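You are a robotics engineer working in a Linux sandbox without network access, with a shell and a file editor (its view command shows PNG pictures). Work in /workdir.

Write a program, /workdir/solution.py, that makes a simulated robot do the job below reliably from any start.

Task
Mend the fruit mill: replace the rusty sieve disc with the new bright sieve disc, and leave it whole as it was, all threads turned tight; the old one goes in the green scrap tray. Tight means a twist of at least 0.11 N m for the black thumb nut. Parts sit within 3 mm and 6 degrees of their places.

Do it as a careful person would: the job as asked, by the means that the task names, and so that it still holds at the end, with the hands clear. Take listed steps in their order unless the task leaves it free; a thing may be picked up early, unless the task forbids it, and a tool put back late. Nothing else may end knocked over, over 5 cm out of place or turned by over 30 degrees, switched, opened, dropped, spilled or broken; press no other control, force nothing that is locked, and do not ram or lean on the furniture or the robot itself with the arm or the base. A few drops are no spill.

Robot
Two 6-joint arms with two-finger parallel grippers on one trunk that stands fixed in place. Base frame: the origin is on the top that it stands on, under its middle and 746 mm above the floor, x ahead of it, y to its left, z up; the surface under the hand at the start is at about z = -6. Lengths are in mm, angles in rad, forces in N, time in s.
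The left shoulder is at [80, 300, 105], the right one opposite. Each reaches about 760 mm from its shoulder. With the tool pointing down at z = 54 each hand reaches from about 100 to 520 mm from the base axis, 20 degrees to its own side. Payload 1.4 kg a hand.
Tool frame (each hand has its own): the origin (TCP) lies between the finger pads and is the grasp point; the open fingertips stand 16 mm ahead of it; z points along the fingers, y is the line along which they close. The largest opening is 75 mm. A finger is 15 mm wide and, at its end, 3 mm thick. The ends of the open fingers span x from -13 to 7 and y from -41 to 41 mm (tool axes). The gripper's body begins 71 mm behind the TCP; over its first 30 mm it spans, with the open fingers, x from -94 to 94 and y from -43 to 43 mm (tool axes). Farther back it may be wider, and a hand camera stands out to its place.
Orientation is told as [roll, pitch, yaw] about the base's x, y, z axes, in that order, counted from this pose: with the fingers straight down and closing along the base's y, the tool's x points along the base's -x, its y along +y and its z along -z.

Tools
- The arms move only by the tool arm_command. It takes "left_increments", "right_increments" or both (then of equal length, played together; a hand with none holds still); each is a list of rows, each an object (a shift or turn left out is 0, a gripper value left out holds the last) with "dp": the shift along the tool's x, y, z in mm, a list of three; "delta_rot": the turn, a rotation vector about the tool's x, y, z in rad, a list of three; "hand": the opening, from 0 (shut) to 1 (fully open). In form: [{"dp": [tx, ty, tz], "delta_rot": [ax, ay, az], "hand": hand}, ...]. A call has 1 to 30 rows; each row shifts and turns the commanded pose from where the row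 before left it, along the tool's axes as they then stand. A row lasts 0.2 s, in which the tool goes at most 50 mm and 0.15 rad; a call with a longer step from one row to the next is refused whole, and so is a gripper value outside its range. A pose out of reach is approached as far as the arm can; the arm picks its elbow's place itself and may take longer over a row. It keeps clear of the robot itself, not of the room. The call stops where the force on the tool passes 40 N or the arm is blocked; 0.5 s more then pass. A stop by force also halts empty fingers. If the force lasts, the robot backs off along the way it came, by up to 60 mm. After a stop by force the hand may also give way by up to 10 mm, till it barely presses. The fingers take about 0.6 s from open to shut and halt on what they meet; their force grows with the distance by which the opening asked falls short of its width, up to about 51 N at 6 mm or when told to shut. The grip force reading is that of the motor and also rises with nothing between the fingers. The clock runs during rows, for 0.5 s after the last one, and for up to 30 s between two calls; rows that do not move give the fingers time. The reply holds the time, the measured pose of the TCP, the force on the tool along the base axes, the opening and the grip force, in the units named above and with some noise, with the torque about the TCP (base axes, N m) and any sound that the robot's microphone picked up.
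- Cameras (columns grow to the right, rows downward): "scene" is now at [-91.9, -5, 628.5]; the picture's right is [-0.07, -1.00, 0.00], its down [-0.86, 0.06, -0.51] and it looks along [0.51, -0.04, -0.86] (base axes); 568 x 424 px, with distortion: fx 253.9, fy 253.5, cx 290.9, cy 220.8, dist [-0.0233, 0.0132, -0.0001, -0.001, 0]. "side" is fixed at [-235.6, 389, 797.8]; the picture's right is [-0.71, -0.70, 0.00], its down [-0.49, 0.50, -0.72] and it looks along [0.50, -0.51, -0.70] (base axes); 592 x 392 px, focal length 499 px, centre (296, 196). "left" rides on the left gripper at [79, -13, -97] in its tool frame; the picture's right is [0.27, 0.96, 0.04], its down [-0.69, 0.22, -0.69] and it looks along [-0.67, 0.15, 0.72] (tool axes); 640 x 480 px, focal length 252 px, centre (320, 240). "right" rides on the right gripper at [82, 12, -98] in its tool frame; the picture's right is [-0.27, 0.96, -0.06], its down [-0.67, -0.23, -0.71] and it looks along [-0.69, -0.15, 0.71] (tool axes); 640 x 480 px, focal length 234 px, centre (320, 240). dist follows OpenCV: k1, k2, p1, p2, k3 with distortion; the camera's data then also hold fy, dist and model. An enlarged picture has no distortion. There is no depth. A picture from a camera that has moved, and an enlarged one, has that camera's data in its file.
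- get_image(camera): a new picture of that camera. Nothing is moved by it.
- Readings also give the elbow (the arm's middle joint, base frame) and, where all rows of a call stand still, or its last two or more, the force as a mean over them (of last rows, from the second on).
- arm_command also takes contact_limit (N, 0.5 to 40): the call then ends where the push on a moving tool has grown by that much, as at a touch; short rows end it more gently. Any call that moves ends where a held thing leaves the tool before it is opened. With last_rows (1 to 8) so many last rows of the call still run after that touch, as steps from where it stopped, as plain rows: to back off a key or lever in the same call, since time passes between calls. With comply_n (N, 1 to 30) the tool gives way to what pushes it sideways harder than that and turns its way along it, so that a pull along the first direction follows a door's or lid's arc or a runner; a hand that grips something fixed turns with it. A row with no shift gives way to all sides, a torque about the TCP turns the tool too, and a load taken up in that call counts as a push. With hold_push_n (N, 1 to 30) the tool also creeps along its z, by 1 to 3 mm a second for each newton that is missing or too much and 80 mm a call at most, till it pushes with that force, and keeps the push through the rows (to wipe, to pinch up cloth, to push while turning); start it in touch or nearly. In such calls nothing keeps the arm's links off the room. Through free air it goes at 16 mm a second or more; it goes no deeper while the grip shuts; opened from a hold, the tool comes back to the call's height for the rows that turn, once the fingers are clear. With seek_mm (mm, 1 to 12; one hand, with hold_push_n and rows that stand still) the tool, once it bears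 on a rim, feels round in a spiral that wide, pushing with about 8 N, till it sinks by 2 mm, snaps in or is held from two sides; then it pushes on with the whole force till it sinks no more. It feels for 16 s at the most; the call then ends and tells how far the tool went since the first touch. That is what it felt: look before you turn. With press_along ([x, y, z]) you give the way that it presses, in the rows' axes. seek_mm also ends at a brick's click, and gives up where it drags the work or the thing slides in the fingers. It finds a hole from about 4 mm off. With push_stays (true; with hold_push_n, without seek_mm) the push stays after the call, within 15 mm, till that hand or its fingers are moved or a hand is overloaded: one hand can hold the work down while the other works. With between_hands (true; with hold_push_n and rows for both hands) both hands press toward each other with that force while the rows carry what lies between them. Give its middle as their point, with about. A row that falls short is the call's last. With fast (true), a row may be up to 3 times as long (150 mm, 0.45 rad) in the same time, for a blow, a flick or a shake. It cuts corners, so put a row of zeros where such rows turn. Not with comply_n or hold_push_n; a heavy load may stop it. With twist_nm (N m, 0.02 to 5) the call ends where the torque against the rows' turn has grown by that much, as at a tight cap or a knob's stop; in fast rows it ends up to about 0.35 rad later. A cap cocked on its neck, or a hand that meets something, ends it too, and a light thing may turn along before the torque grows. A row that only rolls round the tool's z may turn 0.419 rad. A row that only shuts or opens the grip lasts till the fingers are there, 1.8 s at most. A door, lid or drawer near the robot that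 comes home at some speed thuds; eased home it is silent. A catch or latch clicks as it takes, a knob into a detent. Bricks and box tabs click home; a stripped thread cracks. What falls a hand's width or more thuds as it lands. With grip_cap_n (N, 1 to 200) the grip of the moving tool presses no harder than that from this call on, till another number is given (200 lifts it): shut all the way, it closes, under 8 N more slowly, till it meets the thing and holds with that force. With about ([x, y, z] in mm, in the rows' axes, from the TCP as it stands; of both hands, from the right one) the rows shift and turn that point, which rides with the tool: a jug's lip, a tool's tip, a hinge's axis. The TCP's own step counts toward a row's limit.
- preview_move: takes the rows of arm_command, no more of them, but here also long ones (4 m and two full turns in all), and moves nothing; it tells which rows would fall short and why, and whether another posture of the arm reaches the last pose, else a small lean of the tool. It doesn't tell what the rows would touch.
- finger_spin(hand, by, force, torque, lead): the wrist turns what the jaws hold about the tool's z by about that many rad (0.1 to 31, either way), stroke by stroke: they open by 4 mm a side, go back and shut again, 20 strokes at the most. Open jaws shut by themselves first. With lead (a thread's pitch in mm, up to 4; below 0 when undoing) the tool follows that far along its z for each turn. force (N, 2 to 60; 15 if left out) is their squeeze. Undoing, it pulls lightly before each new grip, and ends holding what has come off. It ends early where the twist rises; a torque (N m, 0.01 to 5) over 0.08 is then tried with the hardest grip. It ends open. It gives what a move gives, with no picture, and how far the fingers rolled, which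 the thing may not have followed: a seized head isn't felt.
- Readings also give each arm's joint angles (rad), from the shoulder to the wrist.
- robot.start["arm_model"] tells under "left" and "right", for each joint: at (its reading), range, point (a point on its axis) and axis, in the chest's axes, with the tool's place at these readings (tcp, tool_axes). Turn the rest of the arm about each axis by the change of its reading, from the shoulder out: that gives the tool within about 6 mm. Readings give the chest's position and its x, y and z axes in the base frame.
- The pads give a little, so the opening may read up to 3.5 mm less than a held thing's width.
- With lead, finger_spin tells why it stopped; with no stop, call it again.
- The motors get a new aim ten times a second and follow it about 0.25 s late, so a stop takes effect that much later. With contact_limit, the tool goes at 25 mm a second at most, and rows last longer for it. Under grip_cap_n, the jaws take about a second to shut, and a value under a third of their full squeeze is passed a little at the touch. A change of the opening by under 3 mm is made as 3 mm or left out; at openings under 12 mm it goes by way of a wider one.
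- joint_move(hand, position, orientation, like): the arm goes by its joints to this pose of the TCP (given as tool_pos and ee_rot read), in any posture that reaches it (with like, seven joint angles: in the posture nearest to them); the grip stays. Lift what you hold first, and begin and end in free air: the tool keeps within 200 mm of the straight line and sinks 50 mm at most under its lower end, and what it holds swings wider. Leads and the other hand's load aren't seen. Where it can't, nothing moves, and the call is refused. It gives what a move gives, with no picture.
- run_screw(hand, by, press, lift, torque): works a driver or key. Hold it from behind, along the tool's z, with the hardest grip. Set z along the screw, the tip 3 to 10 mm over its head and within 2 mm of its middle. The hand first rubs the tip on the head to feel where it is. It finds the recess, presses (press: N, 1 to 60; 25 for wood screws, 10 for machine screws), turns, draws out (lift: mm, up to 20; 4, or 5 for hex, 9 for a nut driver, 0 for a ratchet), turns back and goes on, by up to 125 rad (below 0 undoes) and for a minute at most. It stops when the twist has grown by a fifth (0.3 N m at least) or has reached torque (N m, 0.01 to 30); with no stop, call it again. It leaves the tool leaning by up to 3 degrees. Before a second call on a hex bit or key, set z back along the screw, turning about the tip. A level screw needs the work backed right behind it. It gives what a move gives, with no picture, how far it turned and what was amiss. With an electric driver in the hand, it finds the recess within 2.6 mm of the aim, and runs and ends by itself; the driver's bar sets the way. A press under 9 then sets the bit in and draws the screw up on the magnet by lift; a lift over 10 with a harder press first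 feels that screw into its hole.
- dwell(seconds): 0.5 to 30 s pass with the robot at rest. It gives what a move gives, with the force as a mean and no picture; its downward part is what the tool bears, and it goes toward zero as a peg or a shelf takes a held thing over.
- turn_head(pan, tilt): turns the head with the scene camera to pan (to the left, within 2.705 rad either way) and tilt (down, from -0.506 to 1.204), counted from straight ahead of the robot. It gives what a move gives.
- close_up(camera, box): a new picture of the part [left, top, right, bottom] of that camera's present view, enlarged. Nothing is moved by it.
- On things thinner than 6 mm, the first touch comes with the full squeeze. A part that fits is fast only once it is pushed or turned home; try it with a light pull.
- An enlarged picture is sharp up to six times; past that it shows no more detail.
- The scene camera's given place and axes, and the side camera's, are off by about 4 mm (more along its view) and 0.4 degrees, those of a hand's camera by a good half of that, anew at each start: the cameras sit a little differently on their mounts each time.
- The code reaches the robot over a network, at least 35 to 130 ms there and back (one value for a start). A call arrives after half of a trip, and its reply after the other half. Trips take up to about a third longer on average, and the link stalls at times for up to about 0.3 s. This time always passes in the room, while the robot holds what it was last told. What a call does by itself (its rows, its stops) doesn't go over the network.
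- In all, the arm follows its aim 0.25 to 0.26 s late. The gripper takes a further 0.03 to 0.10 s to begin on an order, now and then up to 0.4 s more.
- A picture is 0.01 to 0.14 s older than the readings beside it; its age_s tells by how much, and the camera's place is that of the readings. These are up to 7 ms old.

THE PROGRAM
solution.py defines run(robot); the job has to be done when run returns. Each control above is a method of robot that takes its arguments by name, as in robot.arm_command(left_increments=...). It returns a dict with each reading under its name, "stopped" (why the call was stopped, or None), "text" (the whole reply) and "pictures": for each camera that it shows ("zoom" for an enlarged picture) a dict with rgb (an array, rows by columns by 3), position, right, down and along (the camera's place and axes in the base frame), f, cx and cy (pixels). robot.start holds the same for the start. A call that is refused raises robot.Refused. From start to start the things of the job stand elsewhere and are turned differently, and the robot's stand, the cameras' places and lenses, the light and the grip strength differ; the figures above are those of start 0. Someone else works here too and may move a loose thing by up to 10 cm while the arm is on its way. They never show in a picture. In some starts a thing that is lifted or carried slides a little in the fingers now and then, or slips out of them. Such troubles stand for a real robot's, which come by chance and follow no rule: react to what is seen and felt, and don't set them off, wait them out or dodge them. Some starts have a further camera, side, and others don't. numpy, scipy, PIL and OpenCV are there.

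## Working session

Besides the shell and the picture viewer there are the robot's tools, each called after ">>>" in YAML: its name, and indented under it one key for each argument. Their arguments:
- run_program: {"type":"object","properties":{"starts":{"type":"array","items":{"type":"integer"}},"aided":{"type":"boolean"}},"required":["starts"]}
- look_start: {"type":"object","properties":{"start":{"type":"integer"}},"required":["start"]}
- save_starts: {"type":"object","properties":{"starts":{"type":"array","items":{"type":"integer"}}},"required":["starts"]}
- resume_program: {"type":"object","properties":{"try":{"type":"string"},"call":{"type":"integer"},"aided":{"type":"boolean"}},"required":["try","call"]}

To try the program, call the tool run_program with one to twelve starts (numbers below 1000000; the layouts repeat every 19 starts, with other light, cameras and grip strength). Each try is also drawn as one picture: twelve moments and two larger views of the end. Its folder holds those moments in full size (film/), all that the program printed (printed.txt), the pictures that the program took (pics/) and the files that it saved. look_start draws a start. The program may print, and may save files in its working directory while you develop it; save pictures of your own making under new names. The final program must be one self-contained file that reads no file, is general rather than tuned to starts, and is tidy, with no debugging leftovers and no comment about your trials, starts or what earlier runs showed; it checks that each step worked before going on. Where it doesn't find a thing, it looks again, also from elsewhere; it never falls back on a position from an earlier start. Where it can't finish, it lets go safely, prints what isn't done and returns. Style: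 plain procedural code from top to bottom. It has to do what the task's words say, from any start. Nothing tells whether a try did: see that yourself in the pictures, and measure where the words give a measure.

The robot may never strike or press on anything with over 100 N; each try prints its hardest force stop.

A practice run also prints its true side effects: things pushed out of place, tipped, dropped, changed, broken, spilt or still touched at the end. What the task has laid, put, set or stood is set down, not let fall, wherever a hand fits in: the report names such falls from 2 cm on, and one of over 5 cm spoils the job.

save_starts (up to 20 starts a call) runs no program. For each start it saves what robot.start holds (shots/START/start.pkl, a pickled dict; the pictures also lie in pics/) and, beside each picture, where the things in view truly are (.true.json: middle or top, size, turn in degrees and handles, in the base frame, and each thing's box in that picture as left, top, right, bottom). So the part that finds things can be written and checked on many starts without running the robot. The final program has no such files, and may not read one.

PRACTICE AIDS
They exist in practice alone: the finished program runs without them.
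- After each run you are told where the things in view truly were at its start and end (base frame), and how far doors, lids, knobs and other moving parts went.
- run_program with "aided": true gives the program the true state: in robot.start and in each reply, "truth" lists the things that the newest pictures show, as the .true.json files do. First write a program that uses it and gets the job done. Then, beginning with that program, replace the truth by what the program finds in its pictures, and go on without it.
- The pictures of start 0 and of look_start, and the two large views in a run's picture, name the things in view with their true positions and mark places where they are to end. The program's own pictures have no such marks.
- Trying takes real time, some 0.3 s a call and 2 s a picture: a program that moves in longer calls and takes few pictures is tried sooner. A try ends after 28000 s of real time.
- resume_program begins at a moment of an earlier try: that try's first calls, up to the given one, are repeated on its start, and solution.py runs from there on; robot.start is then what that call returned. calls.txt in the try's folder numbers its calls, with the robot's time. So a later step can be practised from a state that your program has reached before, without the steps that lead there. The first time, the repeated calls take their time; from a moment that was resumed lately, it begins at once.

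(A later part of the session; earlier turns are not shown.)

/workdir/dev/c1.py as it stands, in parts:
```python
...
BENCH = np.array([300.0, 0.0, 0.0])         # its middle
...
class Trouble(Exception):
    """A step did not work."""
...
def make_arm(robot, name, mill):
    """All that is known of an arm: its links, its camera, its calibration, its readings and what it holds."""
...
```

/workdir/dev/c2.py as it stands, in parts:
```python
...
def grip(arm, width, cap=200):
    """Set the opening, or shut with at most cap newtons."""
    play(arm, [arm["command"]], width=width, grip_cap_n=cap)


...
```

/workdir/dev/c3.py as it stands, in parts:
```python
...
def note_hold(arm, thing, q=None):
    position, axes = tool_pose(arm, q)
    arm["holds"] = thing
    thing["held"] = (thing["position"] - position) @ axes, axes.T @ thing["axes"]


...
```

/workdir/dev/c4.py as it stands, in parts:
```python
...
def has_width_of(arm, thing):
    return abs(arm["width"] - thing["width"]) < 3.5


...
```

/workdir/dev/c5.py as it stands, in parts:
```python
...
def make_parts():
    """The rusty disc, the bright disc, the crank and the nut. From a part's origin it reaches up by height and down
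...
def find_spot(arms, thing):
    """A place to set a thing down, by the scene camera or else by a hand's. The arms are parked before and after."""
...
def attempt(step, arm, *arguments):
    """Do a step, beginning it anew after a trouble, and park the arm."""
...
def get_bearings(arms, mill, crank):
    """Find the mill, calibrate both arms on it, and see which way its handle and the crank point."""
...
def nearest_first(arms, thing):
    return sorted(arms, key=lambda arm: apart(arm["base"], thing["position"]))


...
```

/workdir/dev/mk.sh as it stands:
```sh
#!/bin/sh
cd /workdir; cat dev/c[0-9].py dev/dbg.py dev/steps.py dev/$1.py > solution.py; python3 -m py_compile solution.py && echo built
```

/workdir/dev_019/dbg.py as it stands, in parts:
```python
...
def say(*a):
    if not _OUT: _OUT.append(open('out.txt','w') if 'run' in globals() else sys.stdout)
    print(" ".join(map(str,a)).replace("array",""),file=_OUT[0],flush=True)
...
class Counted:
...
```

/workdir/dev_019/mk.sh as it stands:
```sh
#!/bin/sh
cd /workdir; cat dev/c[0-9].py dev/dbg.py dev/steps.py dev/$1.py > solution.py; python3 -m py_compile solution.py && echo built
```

>>> run_program:
  starts: [2001,2002,2003,2004,2005,2006,2007,2008,2009,2010]

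```text
start 2001: the program ran to its end; ended at 1105 s after 540 calls; force stops 0; side effects: none; picture: runs/042_start2001/film.png
truly, at the start (base frame, mm): steel fruit mill middle [289.0, 66.0, 57.0], turned -34.0 degrees; bright sieve disc middle [239.0, 374.0, 12.0], turned -165.0 degrees; paddle crank middle [335.0, 35.0, 82.0], turned -34.0 degrees; black thumb nut middle [324.0, 42.0, 115.0], turned 127.0 degrees; rusty sieve disc middle [324.0, 42.0, 37.0], turned -34.0 degrees; scrap top [327.0, -235.0, -2.0], turned -76.0 degrees; green scrap tray middle [327.0, -235.0, 5.0], turned -76.0 degrees; sieve board middle [235.0, 365.0, -2.0], turned -120.0 degrees; fruit mill leaflet middle [608.0, -147.0, 126.0], turned -84.0 degrees
truly, at the end (base frame, mm): steel fruit mill middle [290.0, 65.0, 57.0], turned -34.0 degrees; bright sieve disc middle [325.0, 42.0, 37.0], turned 109.0 degrees; paddle crank middle [336.0, 35.0, 82.0], turned -35.0 degrees; black thumb nut middle [325.0, 42.0, 115.0], turned 26.0 degrees; rusty sieve disc middle [326.0, -242.0, 7.0], turned -67.0 degrees; scrap top [327.0, -235.0, -2.0], turned -76.0 degrees; sieve board middle [235.0, 365.0, -2.0], turned -120.0 degrees; green scrap tray middle [327.0, -235.0, 5.0], turned -76.0 degrees
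Trouble: the crank has slid in the fingers.
Trouble: the bright disc is not where it was.
The mill is mended; its nut was turned tight with about 0.22 N m.

start 2002: the program ran to its end; ended at 1094 s after 509 calls; force stops 0; side effects: none; picture: runs/042_start2002/film.png
truly, at the start (base frame, mm): steel fruit mill middle [230.0, -7.0, 57.0], turned -48.0 degrees; bright sieve disc middle [239.0, 298.0, 12.0], turned 42.0 degrees; paddle crank middle [267.0, -48.0, 83.0], turned -48.0 degrees; black thumb nut middle [258.0, -38.0, 115.0], turned -48.0 degrees; rusty sieve disc middle [258.0, -38.0, 37.0], turned -48.0 degrees; scrap top [339.0, -247.0, -2.0], turned -78.0 degrees; green scrap tray middle [339.0, -247.0, 5.0], turned -78.0 degrees; sieve board middle [237.0, 317.0, -1.0], turned -97.0 degrees; fruit mill leaflet middle [602.0, -243.0, 127.0], turned -89.0 degrees
truly, at the end (base frame, mm): steel fruit mill middle [230.0, -7.0, 57.0], turned -49.0 degrees; bright sieve disc middle [259.0, -38.0, 37.0], turned -61.0 degrees; paddle crank middle [267.0, -48.0, 83.0], turned -49.0 degrees; black thumb nut middle [258.0, -39.0, 115.0], turned 16.0 degrees; rusty sieve disc middle [345.0, -251.0, 7.0], turned -100.0 degrees; scrap top [339.0, -247.0, -2.0], turned -78.0 degrees; sieve board middle [237.0, 317.0, -1.0], turned -97.0 degrees; green scrap tray middle [339.0, -247.0, 5.0], turned -78.0 degrees
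The mill is mended; its nut was turned tight with about 0.28 N m.

start 2003: the program ran to its end; ended at 1003 s after 481 calls; force stops 0; side effects: none; picture: runs/042_start2003/film.png
truly, at the start (base frame, mm): steel fruit mill middle [300.0, -32.0, 54.0], turned -59.0 degrees; bright sieve disc middle [287.0, 275.0, 9.0], turned -115.0 degrees; paddle crank middle [328.0, -79.0, 79.0], turned -59.0 degrees; black thumb nut middle [322.0, -68.0, 113.0], turned 65.0 degrees; rusty sieve disc middle [322.0, -68.0, 34.0], turned -59.0 degrees; scrap top [403.0, -275.0, -5.0], turned -89.0 degrees; green scrap tray middle [403.0, -275.0, 2.0], turned -89.0 degrees; sieve board middle [296.0, 274.0, -5.0], turned -32.0 degrees; fruit mill leaflet middle [649.0, -274.0, 123.0], turned -70.0 degrees
truly, at the end (base frame, mm): steel fruit mill middle [301.0, -32.0, 54.0], turned -59.0 degrees; bright sieve disc middle [323.0, -68.0, 34.0], turned 111.0 degrees; paddle crank middle [328.0, -79.0, 79.0], turned -59.0 degrees; black thumb nut middle [322.0, -69.0, 112.0], turned -29.0 degrees; rusty sieve disc middle [405.0, -276.0, 4.0], turned -107.0 degrees; scrap top [403.0, -275.0, -5.0], turned -89.0 degrees; sieve board middle [296.0, 274.0, -5.0], turned -32.0 degrees; green scrap tray middle [403.0, -275.0, 2.0], turned -89.0 degrees
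The mill is mended; its nut was turned tight with about 0.23 N m.

start 2004: the program ran to its end; ended at 1069 s after 498 calls; force stops 0; side effects: none; picture: runs/042_start2004/film.png
truly, at the start (base frame, mm): steel fruit mill middle [228.0, 88.0, 57.0], turned -70.0 degrees; bright sieve disc middle [219.0, 403.0, 12.0], turned 135.0 degrees; paddle crank middle [247.0, 36.0, 82.0], turned -70.0 degrees; black thumb nut middle [242.0, 48.0, 115.0], turned -70.0 degrees; rusty sieve disc middle [242.0, 48.0, 37.0], turned -70.0 degrees; scrap top [334.0, -231.0, -2.0], turned -91.0 degrees; green scrap tray middle [334.0, -231.0, 5.0], turned -91.0 degrees; fruit mill leaflet middle [551.0, -167.0, 126.0], turned -90.0 degrees; sieve board middle [233.0, 394.0, -2.0], turned -109.0 degrees
truly, at the end (base frame, mm): steel fruit mill middle [228.0, 87.0, 57.0], turned -70.0 degrees; bright sieve disc middle [243.0, 48.0, 37.0], turned -78.0 degrees; paddle crank middle [247.0, 36.0, 82.0], turned -70.0 degrees; black thumb nut middle [243.0, 48.0, 115.0], turned -7.0 degrees; rusty sieve disc middle [339.0, -231.0, 7.0], turned -118.0 degrees; scrap top [334.0, -231.0, -2.0], turned -91.0 degrees; sieve board middle [233.0, 394.0, -2.0], turned -109.0 degrees; green scrap tray middle [334.0, -231.0, 5.0], turned -91.0 degrees
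The mill is mended; its nut was turned tight with about 0.27 N m.

start 2005: the program ran to its end; ended at 1023 s after 489 calls; force stops 0; side effects: none; picture: runs/042_start2005/film.png
truly, at the start (base frame, mm): steel fruit mill middle [315.0, 32.0, 58.0], turned -106.0 degrees; bright sieve disc middle [342.0, 329.0, 13.0], turned -178.0 degrees; paddle crank middle [300.0, -21.0, 83.0], turned -106.0 degrees; black thumb nut middle [304.0, -8.0, 118.0], turned -132.0 degrees; rusty sieve disc middle [304.0, -8.0, 38.0], turned -106.0 degrees; scrap top [362.0, -238.0, -1.0], turned -88.0 degrees; sieve board middle [342.0, 308.0, -1.0], turned -88.0 degrees; green scrap tray middle [362.0, -238.0, 6.0], turned -88.0 degrees; fruit mill leaflet middle [615.0, -246.0, 127.0], turned -81.0 degrees
truly, at the end (base frame, mm): steel fruit mill middle [315.0, 30.0, 58.0], turned -105.0 degrees; bright sieve disc middle [305.0, -10.0, 38.0], turned 53.0 degrees; paddle crank middle [300.0, -22.0, 83.0], turned -106.0 degrees; black thumb nut middle [304.0, -10.0, 116.0], turned -34.0 degrees; rusty sieve disc middle [365.0, -243.0, 8.0], turned -148.0 degrees; scrap top [362.0, -238.0, -1.0], turned -88.0 degrees; sieve board middle [342.0, 308.0, -1.0], turned -88.0 degrees; green scrap tray middle [362.0, -238.0, 6.0], turned -88.0 degrees
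Trouble: the bright disc is not where it was.
The mill is mended; its nut was turned tight with about 0.26 N m.

start 2006: the program ran to its end; ended at 1041 s after 480 calls; force stops 0; side effects: none; picture: runs/042_start2006/film.png
truly, at the start (base frame, mm): steel fruit mill middle [187.0, 25.0, 56.0], turned -93.0 degrees; bright sieve disc middle [351.0, 310.0, 11.0], turned 143.0 degrees; paddle crank middle [184.0, -30.0, 82.0], turned -93.0 degrees; black thumb nut middle [185.0, -17.0, 116.0], turned 168.0 degrees; rusty sieve disc middle [185.0, -17.0, 36.0], turned -93.0 degrees; scrap top [234.0, -337.0, -3.0], turned -66.0 degrees; sieve board middle [359.0, 291.0, -2.0], turned -130.0 degrees; fruit mill leaflet middle [488.0, -389.0, 126.0], turned -102.0 degrees; green scrap tray middle [234.0, -337.0, 4.0], turned -66.0 degrees
truly, at the end (base frame, mm): steel fruit mill middle [187.0, 23.0, 56.0], turned -93.0 degrees; bright sieve disc middle [186.0, -18.0, 36.0], turned 129.0 degrees; paddle crank middle [185.0, -32.0, 82.0], turned -92.0 degrees; black thumb nut middle [185.0, -19.0, 114.0], turned 77.0 degrees; rusty sieve disc middle [233.0, -342.0, 6.0], turned 144.0 degrees; scrap top [234.0, -337.0, -3.0], turned -66.0 degrees; green scrap tray middle [234.0, -337.0, 4.0], turned -66.0 degrees; sieve board middle [359.0, 291.0, -2.0], turned -130.0 degrees; fruit mill leaflet middle [488.0, -389.0, 126.0], turned -102.0 degrees
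The mill is mended; its nut was turned tight with about 0.34 N m.

start 2007: the program ran to its end; ended at 1092 s after 503 calls; force stops 0; side effects: none; picture: runs/042_start2007/film.png
truly, at the start (base frame, mm): steel fruit mill middle [236.0, 15.0, 61.0], turned -90.0 degrees; bright sieve disc middle [256.0, 337.0, 16.0], turned 160.0 degrees; paddle crank middle [236.0, -40.0, 86.0], turned -90.0 degrees; black thumb nut middle [236.0, -27.0, 120.0], turned -31.0 degrees; rusty sieve disc middle [236.0, -27.0, 41.0], turned -90.0 degrees; scrap top [248.0, -295.0, 2.0], turned -91.0 degrees; fruit mill leaflet middle [542.0, -262.0, 130.0], turned -89.0 degrees; sieve board middle [271.0, 329.0, 2.0], turned -89.0 degrees; green scrap tray middle [248.0, -295.0, 9.0], turned -91.0 degrees
truly, at the end (base frame, mm): steel fruit mill middle [236.0, 14.0, 61.0], turned -89.0 degrees; bright sieve disc middle [237.0, -28.0, 41.0], turned 73.0 degrees; paddle crank middle [237.0, -41.0, 86.0], turned -89.0 degrees; black thumb nut middle [237.0, -28.0, 119.0], turned 58.0 degrees; rusty sieve disc middle [247.0, -300.0, 11.0], turned 161.0 degrees; scrap top [248.0, -295.0, 2.0], turned -91.0 degrees; sieve board middle [271.0, 329.0, 2.0], turned -89.0 degrees; green scrap tray middle [248.0, -295.0, 9.0], turned -91.0 degrees; fruit mill leaflet middle [542.0, -262.0, 130.0], turned -89.0 degrees
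Trouble: the nut is not where it was.
The mill is mended; its nut was turned tight with about 0.23 N m.

start 2008: the program ran to its end; ended at 959 s after 465 calls; force stops 0; side effects: none; picture: runs/042_start2008/film.png
truly, at the start (base frame, mm): steel fruit mill middle [247.0, 15.0, 61.0], turned -81.0 degrees; bright sieve disc middle [378.0, 317.0, 16.0], turned -32.0 degrees; paddle crank middle [256.0, -40.0, 86.0], turned -81.0 degrees; black thumb nut middle [254.0, -27.0, 121.0], turned -122.0 degrees; rusty sieve disc middle [254.0, -27.0, 41.0], turned -81.0 degrees; scrap top [307.0, -290.0, 2.0], turned -80.0 degrees; sieve board middle [368.0, 331.0, 2.0], turned -93.0 degrees; green scrap tray middle [307.0, -290.0, 9.0], turned -80.0 degrees; fruit mill leaflet middle [583.0, -245.0, 130.0], turned -93.0 degrees
truly, at the end (base frame, mm): steel fruit mill middle [247.0, 13.0, 61.0], turned -81.0 degrees; bright sieve disc middle [254.0, -28.0, 41.0], turned -168.0 degrees; paddle crank middle [256.0, -41.0, 86.0], turned -81.0 degrees; black thumb nut middle [254.0, -29.0, 119.0], turned -24.0 degrees; rusty sieve disc middle [307.0, -294.0, 11.0], turned -144.0 degrees; scrap top [307.0, -290.0, 2.0], turned -80.0 degrees; green scrap tray middle [307.0, -290.0, 9.0], turned -80.0 degrees; sieve board middle [368.0, 331.0, 2.0], turned -93.0 degrees
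The mill is mended; its nut was turned tight with about 0.26 N m.

start 2009: the program ran to its end; ended at 1036 s after 495 calls; force stops 0; side effects: none; picture: runs/042_start2009/film.png
truly, at the start (base frame, mm): steel fruit mill middle [201.0, 16.0, 60.0], turned -84.0 degrees; bright sieve disc middle [328.0, 350.0, 15.0], turned -166.0 degrees; paddle crank middle [206.0, -39.0, 86.0], turned -84.0 degrees; black thumb nut middle [205.0, -26.0, 118.0], turned -84.0 degrees; rusty sieve disc middle [205.0, -26.0, 40.0], turned -84.0 degrees; scrap top [291.0, -229.0, 1.0], turned -84.0 degrees; sieve board middle [333.0, 337.0, 2.0], turned -91.0 degrees; fruit mill leaflet middle [550.0, -252.0, 130.0], turned -88.0 degrees; green scrap tray middle [291.0, -229.0, 8.0], turned -84.0 degrees
truly, at the end (base frame, mm): steel fruit mill middle [200.0, 16.0, 60.0], turned -84.0 degrees; bright sieve disc middle [204.0, -26.0, 40.0], turned 152.0 degrees; paddle crank middle [206.0, -39.0, 86.0], turned -84.0 degrees; black thumb nut middle [204.0, -26.0, 118.0], turned -20.0 degrees; rusty sieve disc middle [301.0, -230.0, 10.0], turned -160.0 degrees; scrap top [292.0, -229.0, 1.0], turned -84.0 degrees; sieve board middle [333.0, 337.0, 2.0], turned -91.0 degrees; green scrap tray middle [292.0, -229.0, 8.0], turned -84.0 degrees; fruit mill leaflet middle [550.0, -252.0, 130.0], turned -88.0 degrees
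The mill is mended; its nut was turned tight with about 0.28 N m.

start 2010: the program crashed; ended at 631 s after 318 calls; force stops 0; side effects: none; picture: runs/042_start2010/film.png
truly, at the start (base frame, mm): steel fruit mill middle [329.0, -20.0, 53.0], turned -58.0 degrees; bright sieve disc middle [288.0, 321.0, 8.0], turned -95.0 degrees; paddle crank middle [358.0, -67.0, 79.0], turned -58.0 degrees; black thumb nut middle [351.0, -56.0, 113.0], turned 155.0 degrees; rusty sieve disc middle [351.0, -56.0, 33.0], turned -58.0 degrees; scrap top [398.0, -328.0, -6.0], turned -65.0 degrees; green scrap tray middle [398.0, -328.0, 1.0], turned -65.0 degrees; sieve board middle [280.0, 311.0, -5.0], turned -107.0 degrees; fruit mill leaflet middle [663.0, -298.0, 123.0], turned -85.0 degrees
truly, at the end (base frame, mm): steel fruit mill middle [329.0, -20.0, 53.0], turned -58.0 degrees; bright sieve disc middle [352.0, -56.0, 33.0], turned 154.0 degrees; paddle crank middle [459.0, 606.0, 6.0], turned -132.0 degrees; black thumb nut middle [275.0, -432.0, -3.0], turned -97.0 degrees; rusty sieve disc middle [401.0, -333.0, 3.0], turned -105.0 degrees; scrap top [398.0, -328.0, -6.0], turned -65.0 degrees; sieve board middle [280.0, 311.0, -5.0], turned -107.0 degrees; green scrap tray middle [398.0, -328.0, 1.0], turned -65.0 degrees
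Trouble: the left arm was stopped: stopped in row 28 (left hand): the held thing left the tool; the commanded pose is now the measured one.
Trouble: the right arm was stopped: stopped in row 5 (right hand): the held thing left the tool; the commanded pose is now the measured one.
Traceback (most recent call last):
  File "solution.py", line 1631, in run
    mend(arms, mill, undone)
    ~~~~^^^^^^^^^^^^^^^^^^^^
  File "solution.py", line 1620, in mend
    attempt(put_crank_back, holder, crank)
    ~~~~~~~^^^^^^^^^^^^^^^^^^^^^^^^^^^^^^^
  File "solution.py", line 1412, in attempt
    result = step(arm, *arguments)
  File "solution.py", line 1551, in put_crank_back
    put_on_post(arm, crank["bearing"])
    ~~~~~~~~~~~^^^^^^^^^^^^^^^^^^^^^^^
  File "solution.py", line 1222, in put_on_post
    yaw, lean = stance(arm, post_places(mill, thing), (held_lean(arm), held_lean(arm) + 0.1), wished_yaw)
                            ~~~~~~~~~~~^^^^^^^^^^^^^
  File "solution.py", line 982, in post_places
    return [mill["position"] + UP * (height + thing["grip"]) for height in (thing["seat"], thing["hover"] + 3)]
                                                                            ~~~~~^^^^^^^^
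TypeError: 'NoneType' object is not subscriptable
```

```bash
cd /workdir && ls runs/042_start2010 runs/042_start2010/film; ls runs/042_start2010/pics | grep png | tr '\n' ' ' | cut -c1-2500; echo; sed -n 185,225p runs/042_start2010/calls.txt | tr '\n' ';'
```

```text
runs/042_start2010:
calls.txt
film
film.png
pics
printed.txt
solution.py

runs/042_start2010/film:
00_0s.png
01_22s.png
02_54s.png
03_77s.png
04_103s.png
05_131s.png
06_193s.png
07_248s.png
08_318s.png
09_396s.png
10_545s.png
11_631s.png
000_left.png 000_right.png 000_scene.png 000_side.png 003_scene.png 004_zoom.png 007_zoom.png 009_zoom.png 011_zoom.png 014_zoom.png 016_zoom.png 018_zoom.png 021_zoom.png 024_zoom.png 026_zoom.png 029_zoom.png 031_zoom.png 034_zoom.png 036_zoom.png 038_zoom.png 041_zoom.png 044_scene.png 047_zoom.png 051_zoom.png 056_zoom.png 060_zoom.png 064_zoom.png 073_zoom.png 087_zoom.png 091_scene.png 094_zoom.png 098_zoom.png 099_zoom.png 112_zoom.png 121_zoom.png 132_zoom.png 142_zoom.png 151_zoom.png 162_zoom.png 172_zoom.png 182_zoom.png 193_zoom.png 199_zoom.png 200_zoom.png 205_zoom.png 217_zoom.png 223_zoom.png 226_zoom.png 227_zoom.png 236_zoom.png 238_zoom.png 239_zoom.png 241_zoom.png 242_zoom.png 253_zoom.png 256_zoom.png 259_zoom.png 260_zoom.png 273_zoom.png 275_zoom.png 276_zoom.png 280_zoom.png 290_zoom.png 294_zoom.png 300_zoom.png 304_zoom.png 307_zoom.png 310_zoom.png 321_zoom.png 325_zoom.png 328_zoom.png 331_zoom.png 338_zoom.png 339_zoom.png 342_zoom.png 343_zoom.png 360_zoom.png 361_zoom.png 

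185 396.7 s joint_move;186 396.8 s close_up;187 399.4 s arm_command;188 402.6 s arm_command;189 402.7 s close_up;190 402.9 s close_up;191 406.3 s arm_command;192 409.5 s arm_command;193 411.0 s arm_command;194 412.3 s arm_command;195 414.5 s arm_command;196 416.7 s arm_command;197 418.4 s arm_command;198 418.5 s close_up;199 421.0 s arm_command;200 421.1 s close_up;201 421.4 s close_up;202 423.6 s arm_command;203 423.8 s close_up;204 424.1 s close_up;205 426.1 s arm_command;206 432.6 s arm_command;207 433.4 s joint_move;208 434.2 s arm_command;209 435.1 s arm_command;210 436.1 s arm_command;211 437.1 s arm_command;212 439.9 s arm_command;213 440.8 s joint_move;214 440.9 s close_up;215 444.2 s arm_command;216 445.0 s joint_move;217 445.1 s close_up;218 447.7 s arm_command;219 450.9 s arm_command;220 451.0 s close_up;221 451.2 s close_up;222 455.9 s arm_command;223 459.1 s arm_command;224 462.3 s arm_command;225 463.9 s arm_command;
```

View /workdir/runs/042_start2010/film.png

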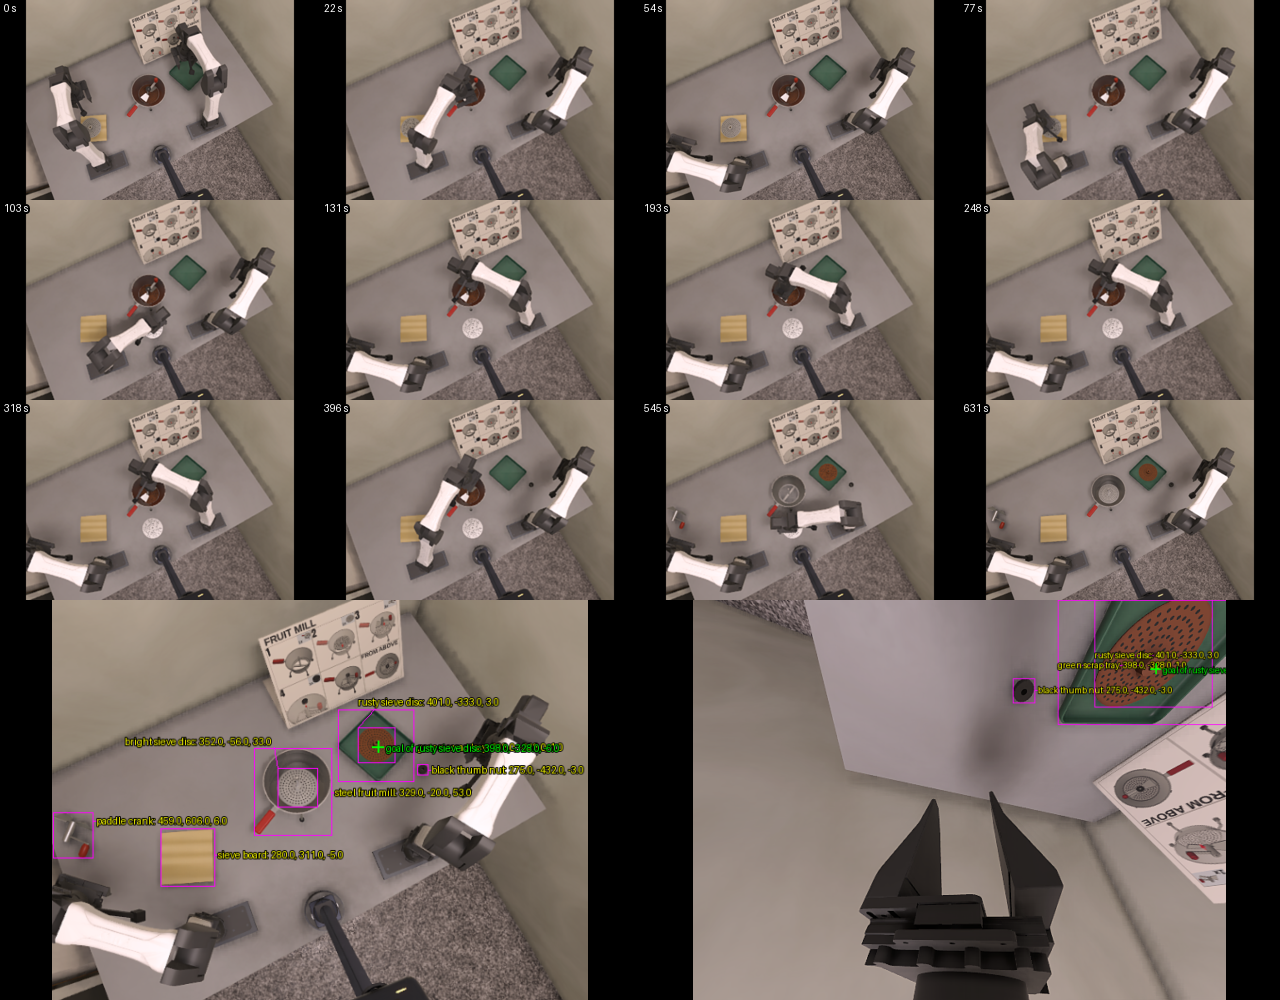

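```bash
cd /workdir && ls runs/042_start2001/pics | grep png | sed -n 45,66p | tr '\n' ' '; python3 - <<'E'
import cv2,numpy as np
ims=[cv2.resize(cv2.imread(f'runs/042_start2010/pics/{k}_zoom.png'),(480,360)) for k in (227,236,238,239,241,242)]
cv2.imwrite('dev/z.png',(255*(np.vstack([np.hstack(ims[:3]),np.hstack(ims[3:])])/255.)**0.7).astype(np.uint8))
E
sed -n '/== lift_crank/,/== scrap/p' runs/041_start3/out.txt | sed -n '/t558.9/,/slid/p' | cut -c1-150
```

```text
218_zoom.png 219_zoom.png 223_zoom.png 236_zoom.png 242_zoom.png 245_zoom.png 246_zoom.png 256_zoom.png 258_zoom.png 277_zoom.png 280_zoom.png 281_zoom.png 289_zoom.png 292_zoom.png 293_zoom.png 298_zoom.png 301_zoom.png 304_zoom.png 305_zoom.png 318_zoom.png 319_zoom.png 323_zoom.png   shut crank t558.9 p[249.9   40.12  88.18] lag[-1 -4 -1 -1 -4 -2] F[1.2, -1.1, -0.2] T[0.07, 0.0, 0.04] w21.0 g59.4
   up 110 [ 0.06 -0.15 -3.62]
   up 129 [ 0.49  0.89 -3.39]
   up 147 [-0.26  0.76 -2.39]
   sight#283 crank span10 (85, 171, 221) (([  0.5 ,   0.88, -10.31]), ([ 1.7, -1.4,  0.1]))
   held [10.59  0.23 45.39] 0.249 -0.009
   up 159 [-0.43  0.81 -1.39]
   sight#285 crank span10 (140, 173, 221) (([-0.1 , -1.81, -4.6 ]), ([-1.4,  0.5,  0.3]))
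   held [ 9.62  0.41 50.48] 0.222 -0.005
   up 163 [-0.56  1.25 -0.1 ]
   sight#287 crank span10 (137, 174, 221) (([ 0.1 , -0.17, -0.02]), ([-0. , -0.1,  0. ]))
   held [ 9.59  0.43 50.5 ] 0.221 -0.005
   slid 99 [ 0.37  0.98 -3.78]
```

View /workdir/dev/z.png

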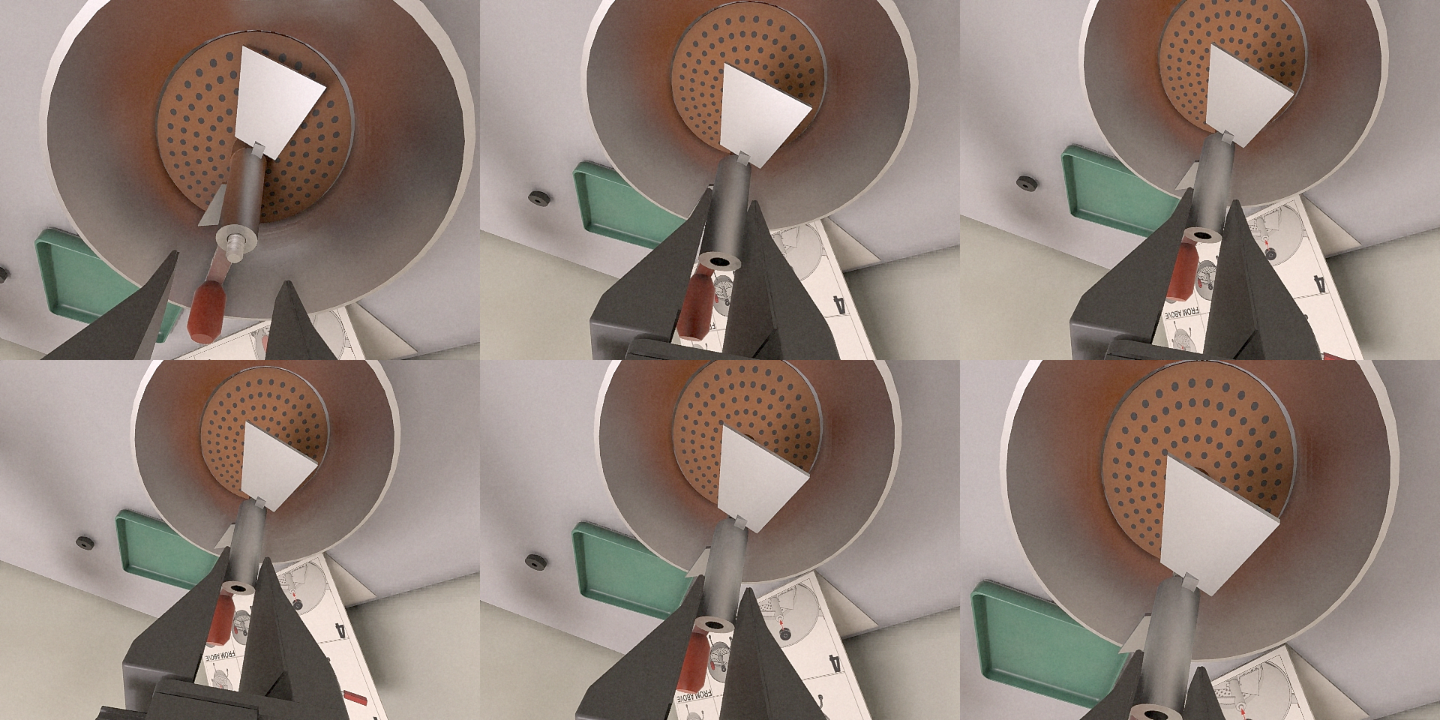

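```bash
cd /workdir && sed -n 176,186p runs/042_start2010/calls.txt | tr '\n' ';'; cat > dev/e22.py <<'E'
FULL=[False]
def shut_on(arm, thing):
    grip(arm, 0 if FULL[0] else thing["width"] - 7, thing["squeeze"])
    if not has_width_of(arm, thing):
        raise Trouble(f"the fingers missed the {thing['name']}")
    note_hold(arm, thing); say('HOLD full' if FULL[0] else 'HOLD narrow',thing['held'][0],arm['width'],arm['reply'][arm['name']+'_grip_force'])
def run(robot):
    robot=Counted(robot)
    mill = dict(name="mill", position=BENCH, handle=0.0, lost=False)
    arms = [make_arm(robot, name, mill) for name in ("left", "right")]
    rusty, bright, crank, nut = make_parts()
    get_bearings(arms, mill, crank); holder=arms[0]; turner = nearest_first(arms, mill)[0]
    FULL[0]=True
    attempt(take_nut_off, turner, nut, find_spot([turner], nut))
    for k in range(8):
        FULL[0]=k%4 in (0,3)
        attempt(lift_crank,holder,crank)
        if not holder['holds']: print('lost',k); return
        attempt(put_crank_back,holder,crank)
E
dev/mk.sh e22
```

```text
176 377.6 s arm_command;177 379.6 s arm_command;178 380.4 s arm_command;179 381.4 s arm_command;180 384.1 s arm_command;181 384.2 s close_up;182 387.3 s arm_command;183 389.1 s arm_command;184 395.9 s arm_command;185 396.7 s joint_move;186 396.8 s close_up;built
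```

>>> run_program:
  starts: [2010,2001,3]
  aided: true

```text
start 2010: the program ran to its end; ended at 1144 s after 542 calls; force stops 0; side effects: none; picture: runs/043_start2010/film.png
truly, at the start (base frame, mm): steel fruit mill middle [329.0, -20.0, 53.0], turned -58.0 degrees; bright sieve disc middle [288.0, 321.0, 8.0], turned -95.0 degrees; paddle crank middle [358.0, -67.0, 79.0], turned -58.0 degrees; black thumb nut middle [351.0, -56.0, 113.0], turned 155.0 degrees; rusty sieve disc middle [351.0, -56.0, 33.0], turned -58.0 degrees; scrap top [398.0, -328.0, -6.0], turned -65.0 degrees; green scrap tray middle [398.0, -328.0, 1.0], turned -65.0 degrees; sieve board middle [280.0, 311.0, -5.0], turned -107.0 degrees; fruit mill leaflet middle [663.0, -298.0, 123.0], turned -85.0 degrees
truly, at the end (base frame, mm): steel fruit mill middle [329.0, -20.0, 53.0], turned -59.0 degrees; bright sieve disc middle [288.0, 321.0, 8.0], turned -95.0 degrees; paddle crank middle [357.0, -67.0, 79.0], turned -59.0 degrees; black thumb nut middle [145.0, -7.0, -3.0], turned 2.0 degrees; rusty sieve disc middle [351.0, -56.0, 33.0], turned -59.0 degrees; scrap top [398.0, -328.0, -6.0], turned -65.0 degrees; sieve board middle [280.0, 311.0, -5.0], turned -107.0 degrees; green scrap tray middle [398.0, -328.0, 1.0], turned -65.0 degrees

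start 2001: the program crashed; ended at 764 s after 407 calls; force stops 0; side effects: none; picture: runs/043_start2001/film.png
truly, at the start (base frame, mm): steel fruit mill middle [289.0, 66.0, 57.0], turned -34.0 degrees; bright sieve disc middle [239.0, 374.0, 12.0], turned -165.0 degrees; paddle crank middle [335.0, 35.0, 82.0], turned -34.0 degrees; black thumb nut middle [324.0, 42.0, 115.0], turned 127.0 degrees; rusty sieve disc middle [324.0, 42.0, 37.0], turned -34.0 degrees; scrap top [327.0, -235.0, -2.0], turned -76.0 degrees; green scrap tray middle [327.0, -235.0, 5.0], turned -76.0 degrees; sieve board middle [235.0, 365.0, -2.0], turned -120.0 degrees; fruit mill leaflet middle [608.0, -147.0, 126.0], turned -84.0 degrees
truly, at the end (base frame, mm): steel fruit mill middle [290.0, 66.0, 57.0], turned -34.0 degrees; bright sieve disc middle [239.0, 374.0, 12.0], turned -165.0 degrees; paddle crank middle [346.0, 46.0, 81.0], turned -47.0 degrees; black thumb nut middle [375.0, 306.0, 1.0], turned -24.0 degrees; rusty sieve disc middle [324.0, 42.0, 37.0], turned -34.0 degrees; scrap top [327.0, -235.0, -2.0], turned -76.0 degrees; green scrap tray middle [327.0, -235.0, 5.0], turned -76.0 degrees; fruit mill leaflet middle [608.0, -147.0, 126.0], turned -84.0 degrees; sieve board middle [235.0, 365.0, -2.0], turned -120.0 degrees
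Trouble: the crank has slid in the fingers.
Trouble: the left arm was stopped: stopped in row 8 (left hand): the held thing left the tool; the commanded pose is now the measured one.
Trouble: the crank is not on the post.
Trouble: the crank is not on the post.
Trouble: the crank is not on the post.
Trouble: the crank is not on the post.
Traceback (most recent call last):
  File "solution.py", line 1801, in run
    attempt(lift_crank,holder,crank)
    ~~~~~~~^^^^^^^^^^^^^^^^^^^^^^^^^
  File "solution.py", line 1449, in attempt
    raise Trouble("six tries have failed")
<run_path>.Trouble: six tries have failed

start 3: the program ran to its end; ended at 1234 s after 573 calls; force stops 0; side effects: none; picture: runs/043_start3/film.png
truly, at the start (base frame, mm): steel fruit mill middle [299.0, 53.0, 60.0], turned -158.0 degrees; bright sieve disc middle [367.0, 302.0, 15.0], turned -173.0 degrees; paddle crank middle [248.0, 33.0, 86.0], turned -158.0 degrees; black thumb nut middle [260.0, 38.0, 118.0], turned -158.0 degrees; rusty sieve disc middle [260.0, 38.0, 40.0], turned -158.0 degrees; scrap top [271.0, -271.0, 1.0], turned -81.0 degrees; sieve board middle [355.0, 304.0, 2.0], turned -106.0 degrees; fruit mill leaflet middle [574.0, -294.0, 130.0], turned -93.0 degrees; green scrap tray middle [271.0, -271.0, 8.0], turned -81.0 degrees
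truly, at the end (base frame, mm): steel fruit mill middle [299.0, 53.0, 60.0], turned -159.0 degrees; bright sieve disc middle [367.0, 302.0, 15.0], turned -173.0 degrees; paddle crank middle [248.0, 33.0, 86.0], turned -158.0 degrees; black thumb nut middle [499.0, 259.0, 4.0], turned -135.0 degrees; rusty sieve disc middle [260.0, 38.0, 40.0], turned -159.0 degrees; scrap top [271.0, -271.0, 1.0], turned -81.0 degrees; green scrap tray middle [271.0, -271.0, 8.0], turned -81.0 degrees; sieve board middle [355.0, 304.0, 2.0], turned -106.0 degrees; fruit mill leaflet middle [574.0, -294.0, 130.0], turned -93.0 degrees
```

```bash
cd /workdir && for d in runs/043_*; do echo; echo "## $d"; grep -E "^HOLD|^   held|RETRY" $d/out.txt | tr -d '[]' | awk '/HOLD/{printf "\n%s w%s g%s (%.0f,%.0f):",$2,$6,$7,$3,$5} /^   held/{printf " (%.0f,%.0f)",$2,$4} /RETRY/{printf " RETRY %s %s %s",$3,$4,$5}'; done
```

```text
## runs/043_start2001

full w26.6 g22.5 (1,7):
full w26.9 g21.9 (1,8):
full w26.9 g21.6 (1,7):
full w26.6 g21.3 (2,7):
full w26.9 g21.2 (1,8):
full w26.9 g21.2 (2,8):
full w26.7 g21.2 (1,7):
full w26.8 g21.0 (1,8):
full w26.9 g21.3 (1,7):
full w26.9 g20.4 (2,9):
full w26.6 g21.1 (1,7):
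full w26.9 g21.0 (1,8): (1,8) (1,8)
full w21.0 g58.3 (7,36): (7,36) (7,36) (7,36) (7,36)
narrow w20.9 g57.4 (8,36): (8,36) (8,36) (11,35) (11,35)
narrow w21.0 g56.6 (7,35): (7,35) (7,36) (7,35) (7,35)
full w20.9 g58.4 (8,36): (14,52) (13,52) RETRY crank has slid
full w20.9 g57.8 (7,35): (7,35) RETRY left arm was RETRY crank is not RETRY crank is not RETRY crank is not RETRY crank is not
## runs/043_start2010

full w26.7 g21.5 (1,7):
full w26.9 g20.8 (1,8):
full w27.0 g21.0 (2,10):
full w26.9 g20.5 (1,7):
full w26.7 g21.4 (0,6):
full w27.0 g21.4 (2,6):
full w27.0 g21.3 (0,9):
full w26.5 g20.9 (2,7):
full w27.0 g22.2 (1,8):
full w27.0 g21.0 (0,7): (-1,7) (-1,8)
full w21.1 g57.8 (12,34): (11,34) (11,34) (11,34) (11,34)
narrow w21.1 g57.0 (12,35): (11,35) (11,36) (12,35) (12,35)
narrow w21.1 g56.9 (10,34): (9,35) (9,34) (12,34) (12,34)
full w21.1 g57.5 (11,34): (10,35) (10,35) (12,34) (13,34)
full w21.1 g58.2 (12,35): (10,36) (11,36) (15,34) (15,34)
narrow w21.1 g56.8 (10,33): (9,34) (9,34) (9,34) (9,34)
narrow w21.1 g57.3 (12,33): (10,34) (10,34) (13,33) (13,33)
full w21.1 g58.0 (11,34): (10,35) (10,35) (13,34) (13,34)
## runs/043_start3

full w26.5 g21.6 (2,9):
full w27.0 g21.5 (1,8):
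full w27.0 g21.5 (1,7):
full w26.5 g22.4 (1,8):
full w27.0 g22.8 (1,8):
full w27.0 g22.2 (1,7):
full w26.5 g21.3 (1,8):
full w26.8 g22.2 (1,9):
full w27.0 g21.0 (2,8):
full w26.8 g21.9 (2,7):
full w26.8 g21.5 (2,8):
full w27.0 g21.5 (2,7):
full w27.0 g21.3 (3,8): (3,14) (3,14) (3,14)
full w21.0 g59.6 (7,36): (8,37) (8,37) (8,37) (8,36)
narrow w21.0 g59.2 (7,36): (9,36) (9,36) (12,35) (12,35)
narrow w21.0 g59.3 (7,36): (8,36) (8,36) (11,36) (11,36)
full w21.0 g60.1 (6,33): (7,34) (7,34) (9,34) (9,34)
full w21.0 g60.4 (6,36): (9,39) (9,39) (14,38) (15,38)
narrow w21.0 g59.1 (8,35): (8,36) (8,36) (11,35) (11,35)
narrow w21.0 g60.0 (7,36): (7,37) (7,37) (13,35) (13,35)
full w21.0 g60.3 (7,36): (9,36) (9,36) (11,35) (11,35)
```

```bash
cd /workdir && grep -n "RETRY" runs/043_start2001/out.txt | head -3 | cut -c1-420; n=$(grep -n "RETRY the crank has slid" runs/043_start2001/out.txt | cut -d: -f1); sed -n "$((n-18)),$((n+22))p" runs/043_start2001/out.txt | grep -vE "settled|slid |down|RETRY" | sed 's/  */ /g' | cut -c1-330; for f in runs/0[12]*/out.txt; do grep "^   held" $f | tr -d '[]' | awk -v f=$f '$4>25{if(!n++)a=$5; b=$5} END{if(n>2){sub(/runs./,"",f); sub(/.out.txt/,"",f); sub(/start/,"",f); printf "%s %.0f; ", f, (b-a)*1000}}'; done
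```

```text
243:RETRY the crank has slid in the fingers [('nut', [375.0, 306.0, 1.0], -24.0, 0), ('crank', [334.0, 34.0, 82.0], -39.0, 1), ('rusty', [325.0, 42.0, 37.0], -34.0, 0), ('bright', [239.0, 374.0, 12.0], -165.0, 0), ('steel', [290.0, 65.0, 57.0], -34.0, 0)]
258:RETRY the left arm was stopped: stopped in row 8 (left hand): the held thing left the tool; the commanded pose is now the measured one [('nut', [375.0, 306.0, 1.0], -24.0, 0), ('crank', [346.0, 46.0, 81.0], -47.0, 26), ('rusty', [324.0, 42.0, 37.0], -34.0, 0), ('bright', [239.0, 374.0, 12.0], -165.0, 0), ('steel', [290.0, 66.0, 57.0], -34.0, 0)]
266:RETRY the crank is not on the post [('nut', [375.0, 306.0, 1.0], -24.0, 0), ('crank', [346.0, 46.0, 81.0], -47.0, 26), ('rusty', [324.0, 42.0, 37.0], -34.0, 0), ('bright', [239.0, 374.0, 12.0], -165.0, 0), ('steel', [290.0, 66.0, 57.0], -34.0, 0)]
HOLD full [ 7.85 0.04 35.54] 20.9 58.4
 up 111 [-0.44 -0.24 -3.59]
 up 129 [-0.27 0.58 -0.41]
 up 149 [ 1.01 -0.71 2.25]
 sight#319 crank span10 (52, 172, 221) NONE
 sight#320 crank span20 (140, 180, 221) (([ -1.94, 1.39, -17.57]), ([ 2.3, 2.8, -4.2]))
 held [13.74 0.29 51.8 ] 0.28 -0.006
 up 166 [ 0.53 -0.19 0.82]
 sight#322 crank span10 (136, 182, 221) (([ 0.25, -0.89, -0.33]), ([-0.2, -0.2, -0.2]))
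 held [13.34 0.26 51.99] 0.274 -0.006
 seated -0.6634791316190913
crank stance 0.07399757229763582 0.0 0.2
 mill (152, 88) [-0.4 0.11 -0.57]
 mill (141, 85) [1.02 0.22 1.03]
 sight#344 crank span5 (166, 221, 221) (([-0.47, 0.43, -0.22]), ([ 0.9, 1. , -0.4]))
 on post [-0.47 0.43 -0.22]
HOLD full [ 6.72 0.34 34.59] 20.9 57.8
 up 111 [ 0.15 -0.14 -4.49]
 up 129 [-0.19 0.28 -2.31]
 up 148 [-0.4 1.08 1.27]
 sight#353 crank span10 (116, 155, 221) (([-0.17, -0.48, -0.21]), ([ 0.2, -0. , -0.1]))
 held [ 6.8 -0.01 34.52] 0.222 -0.001
STOP stopped in row 8 (left hand): the held thing left the tool; the commanded pose is now the measured one ["left joints allow a turn about the tool's z of: [2.269, -1.92]", 'stopped in row 8 (left hand): the held thing left the tool; the commanded pose is now the measured one'] t711.7 p[331.74 49.63 174.95] lag[ 0 -6 110 -87 -
crank stance 0.06385246629071695 0.0 0.2
 mill (165, 89) [-0.91 0.53 -0.31]
 mill (147, 85) [ 0.39 -0.45 0.48]
 sight#366 crank span5 (41, 221, 221) NONE
 sight#367 crank span5 (40, 221, 221) NONE
 sight#368 crank span5 (36, 221, 221) NONE
019_2 1; 019_3 89; 019_4 100; 019_6 5; 019_8 21; 020_0 6; 020_1 57; 020_5 1; 020_9 7; 021_102 6; 021_105 127; 021_106 1; 021_107 16; 021_108 3; 021_109 3; 021_110 7; 021_111 6; 021_112 9; 021_113 5; 021_98 2; 025_304 6; 025_305 49; 025_306 5; 025_307 8; 025_308 9; 025_309 4; 025_310 13; 025_311 50; 025_312 10; 025_313 -1; 026_13 5; 026_17 11; 029_1024 52; 029_1025 91; 
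```

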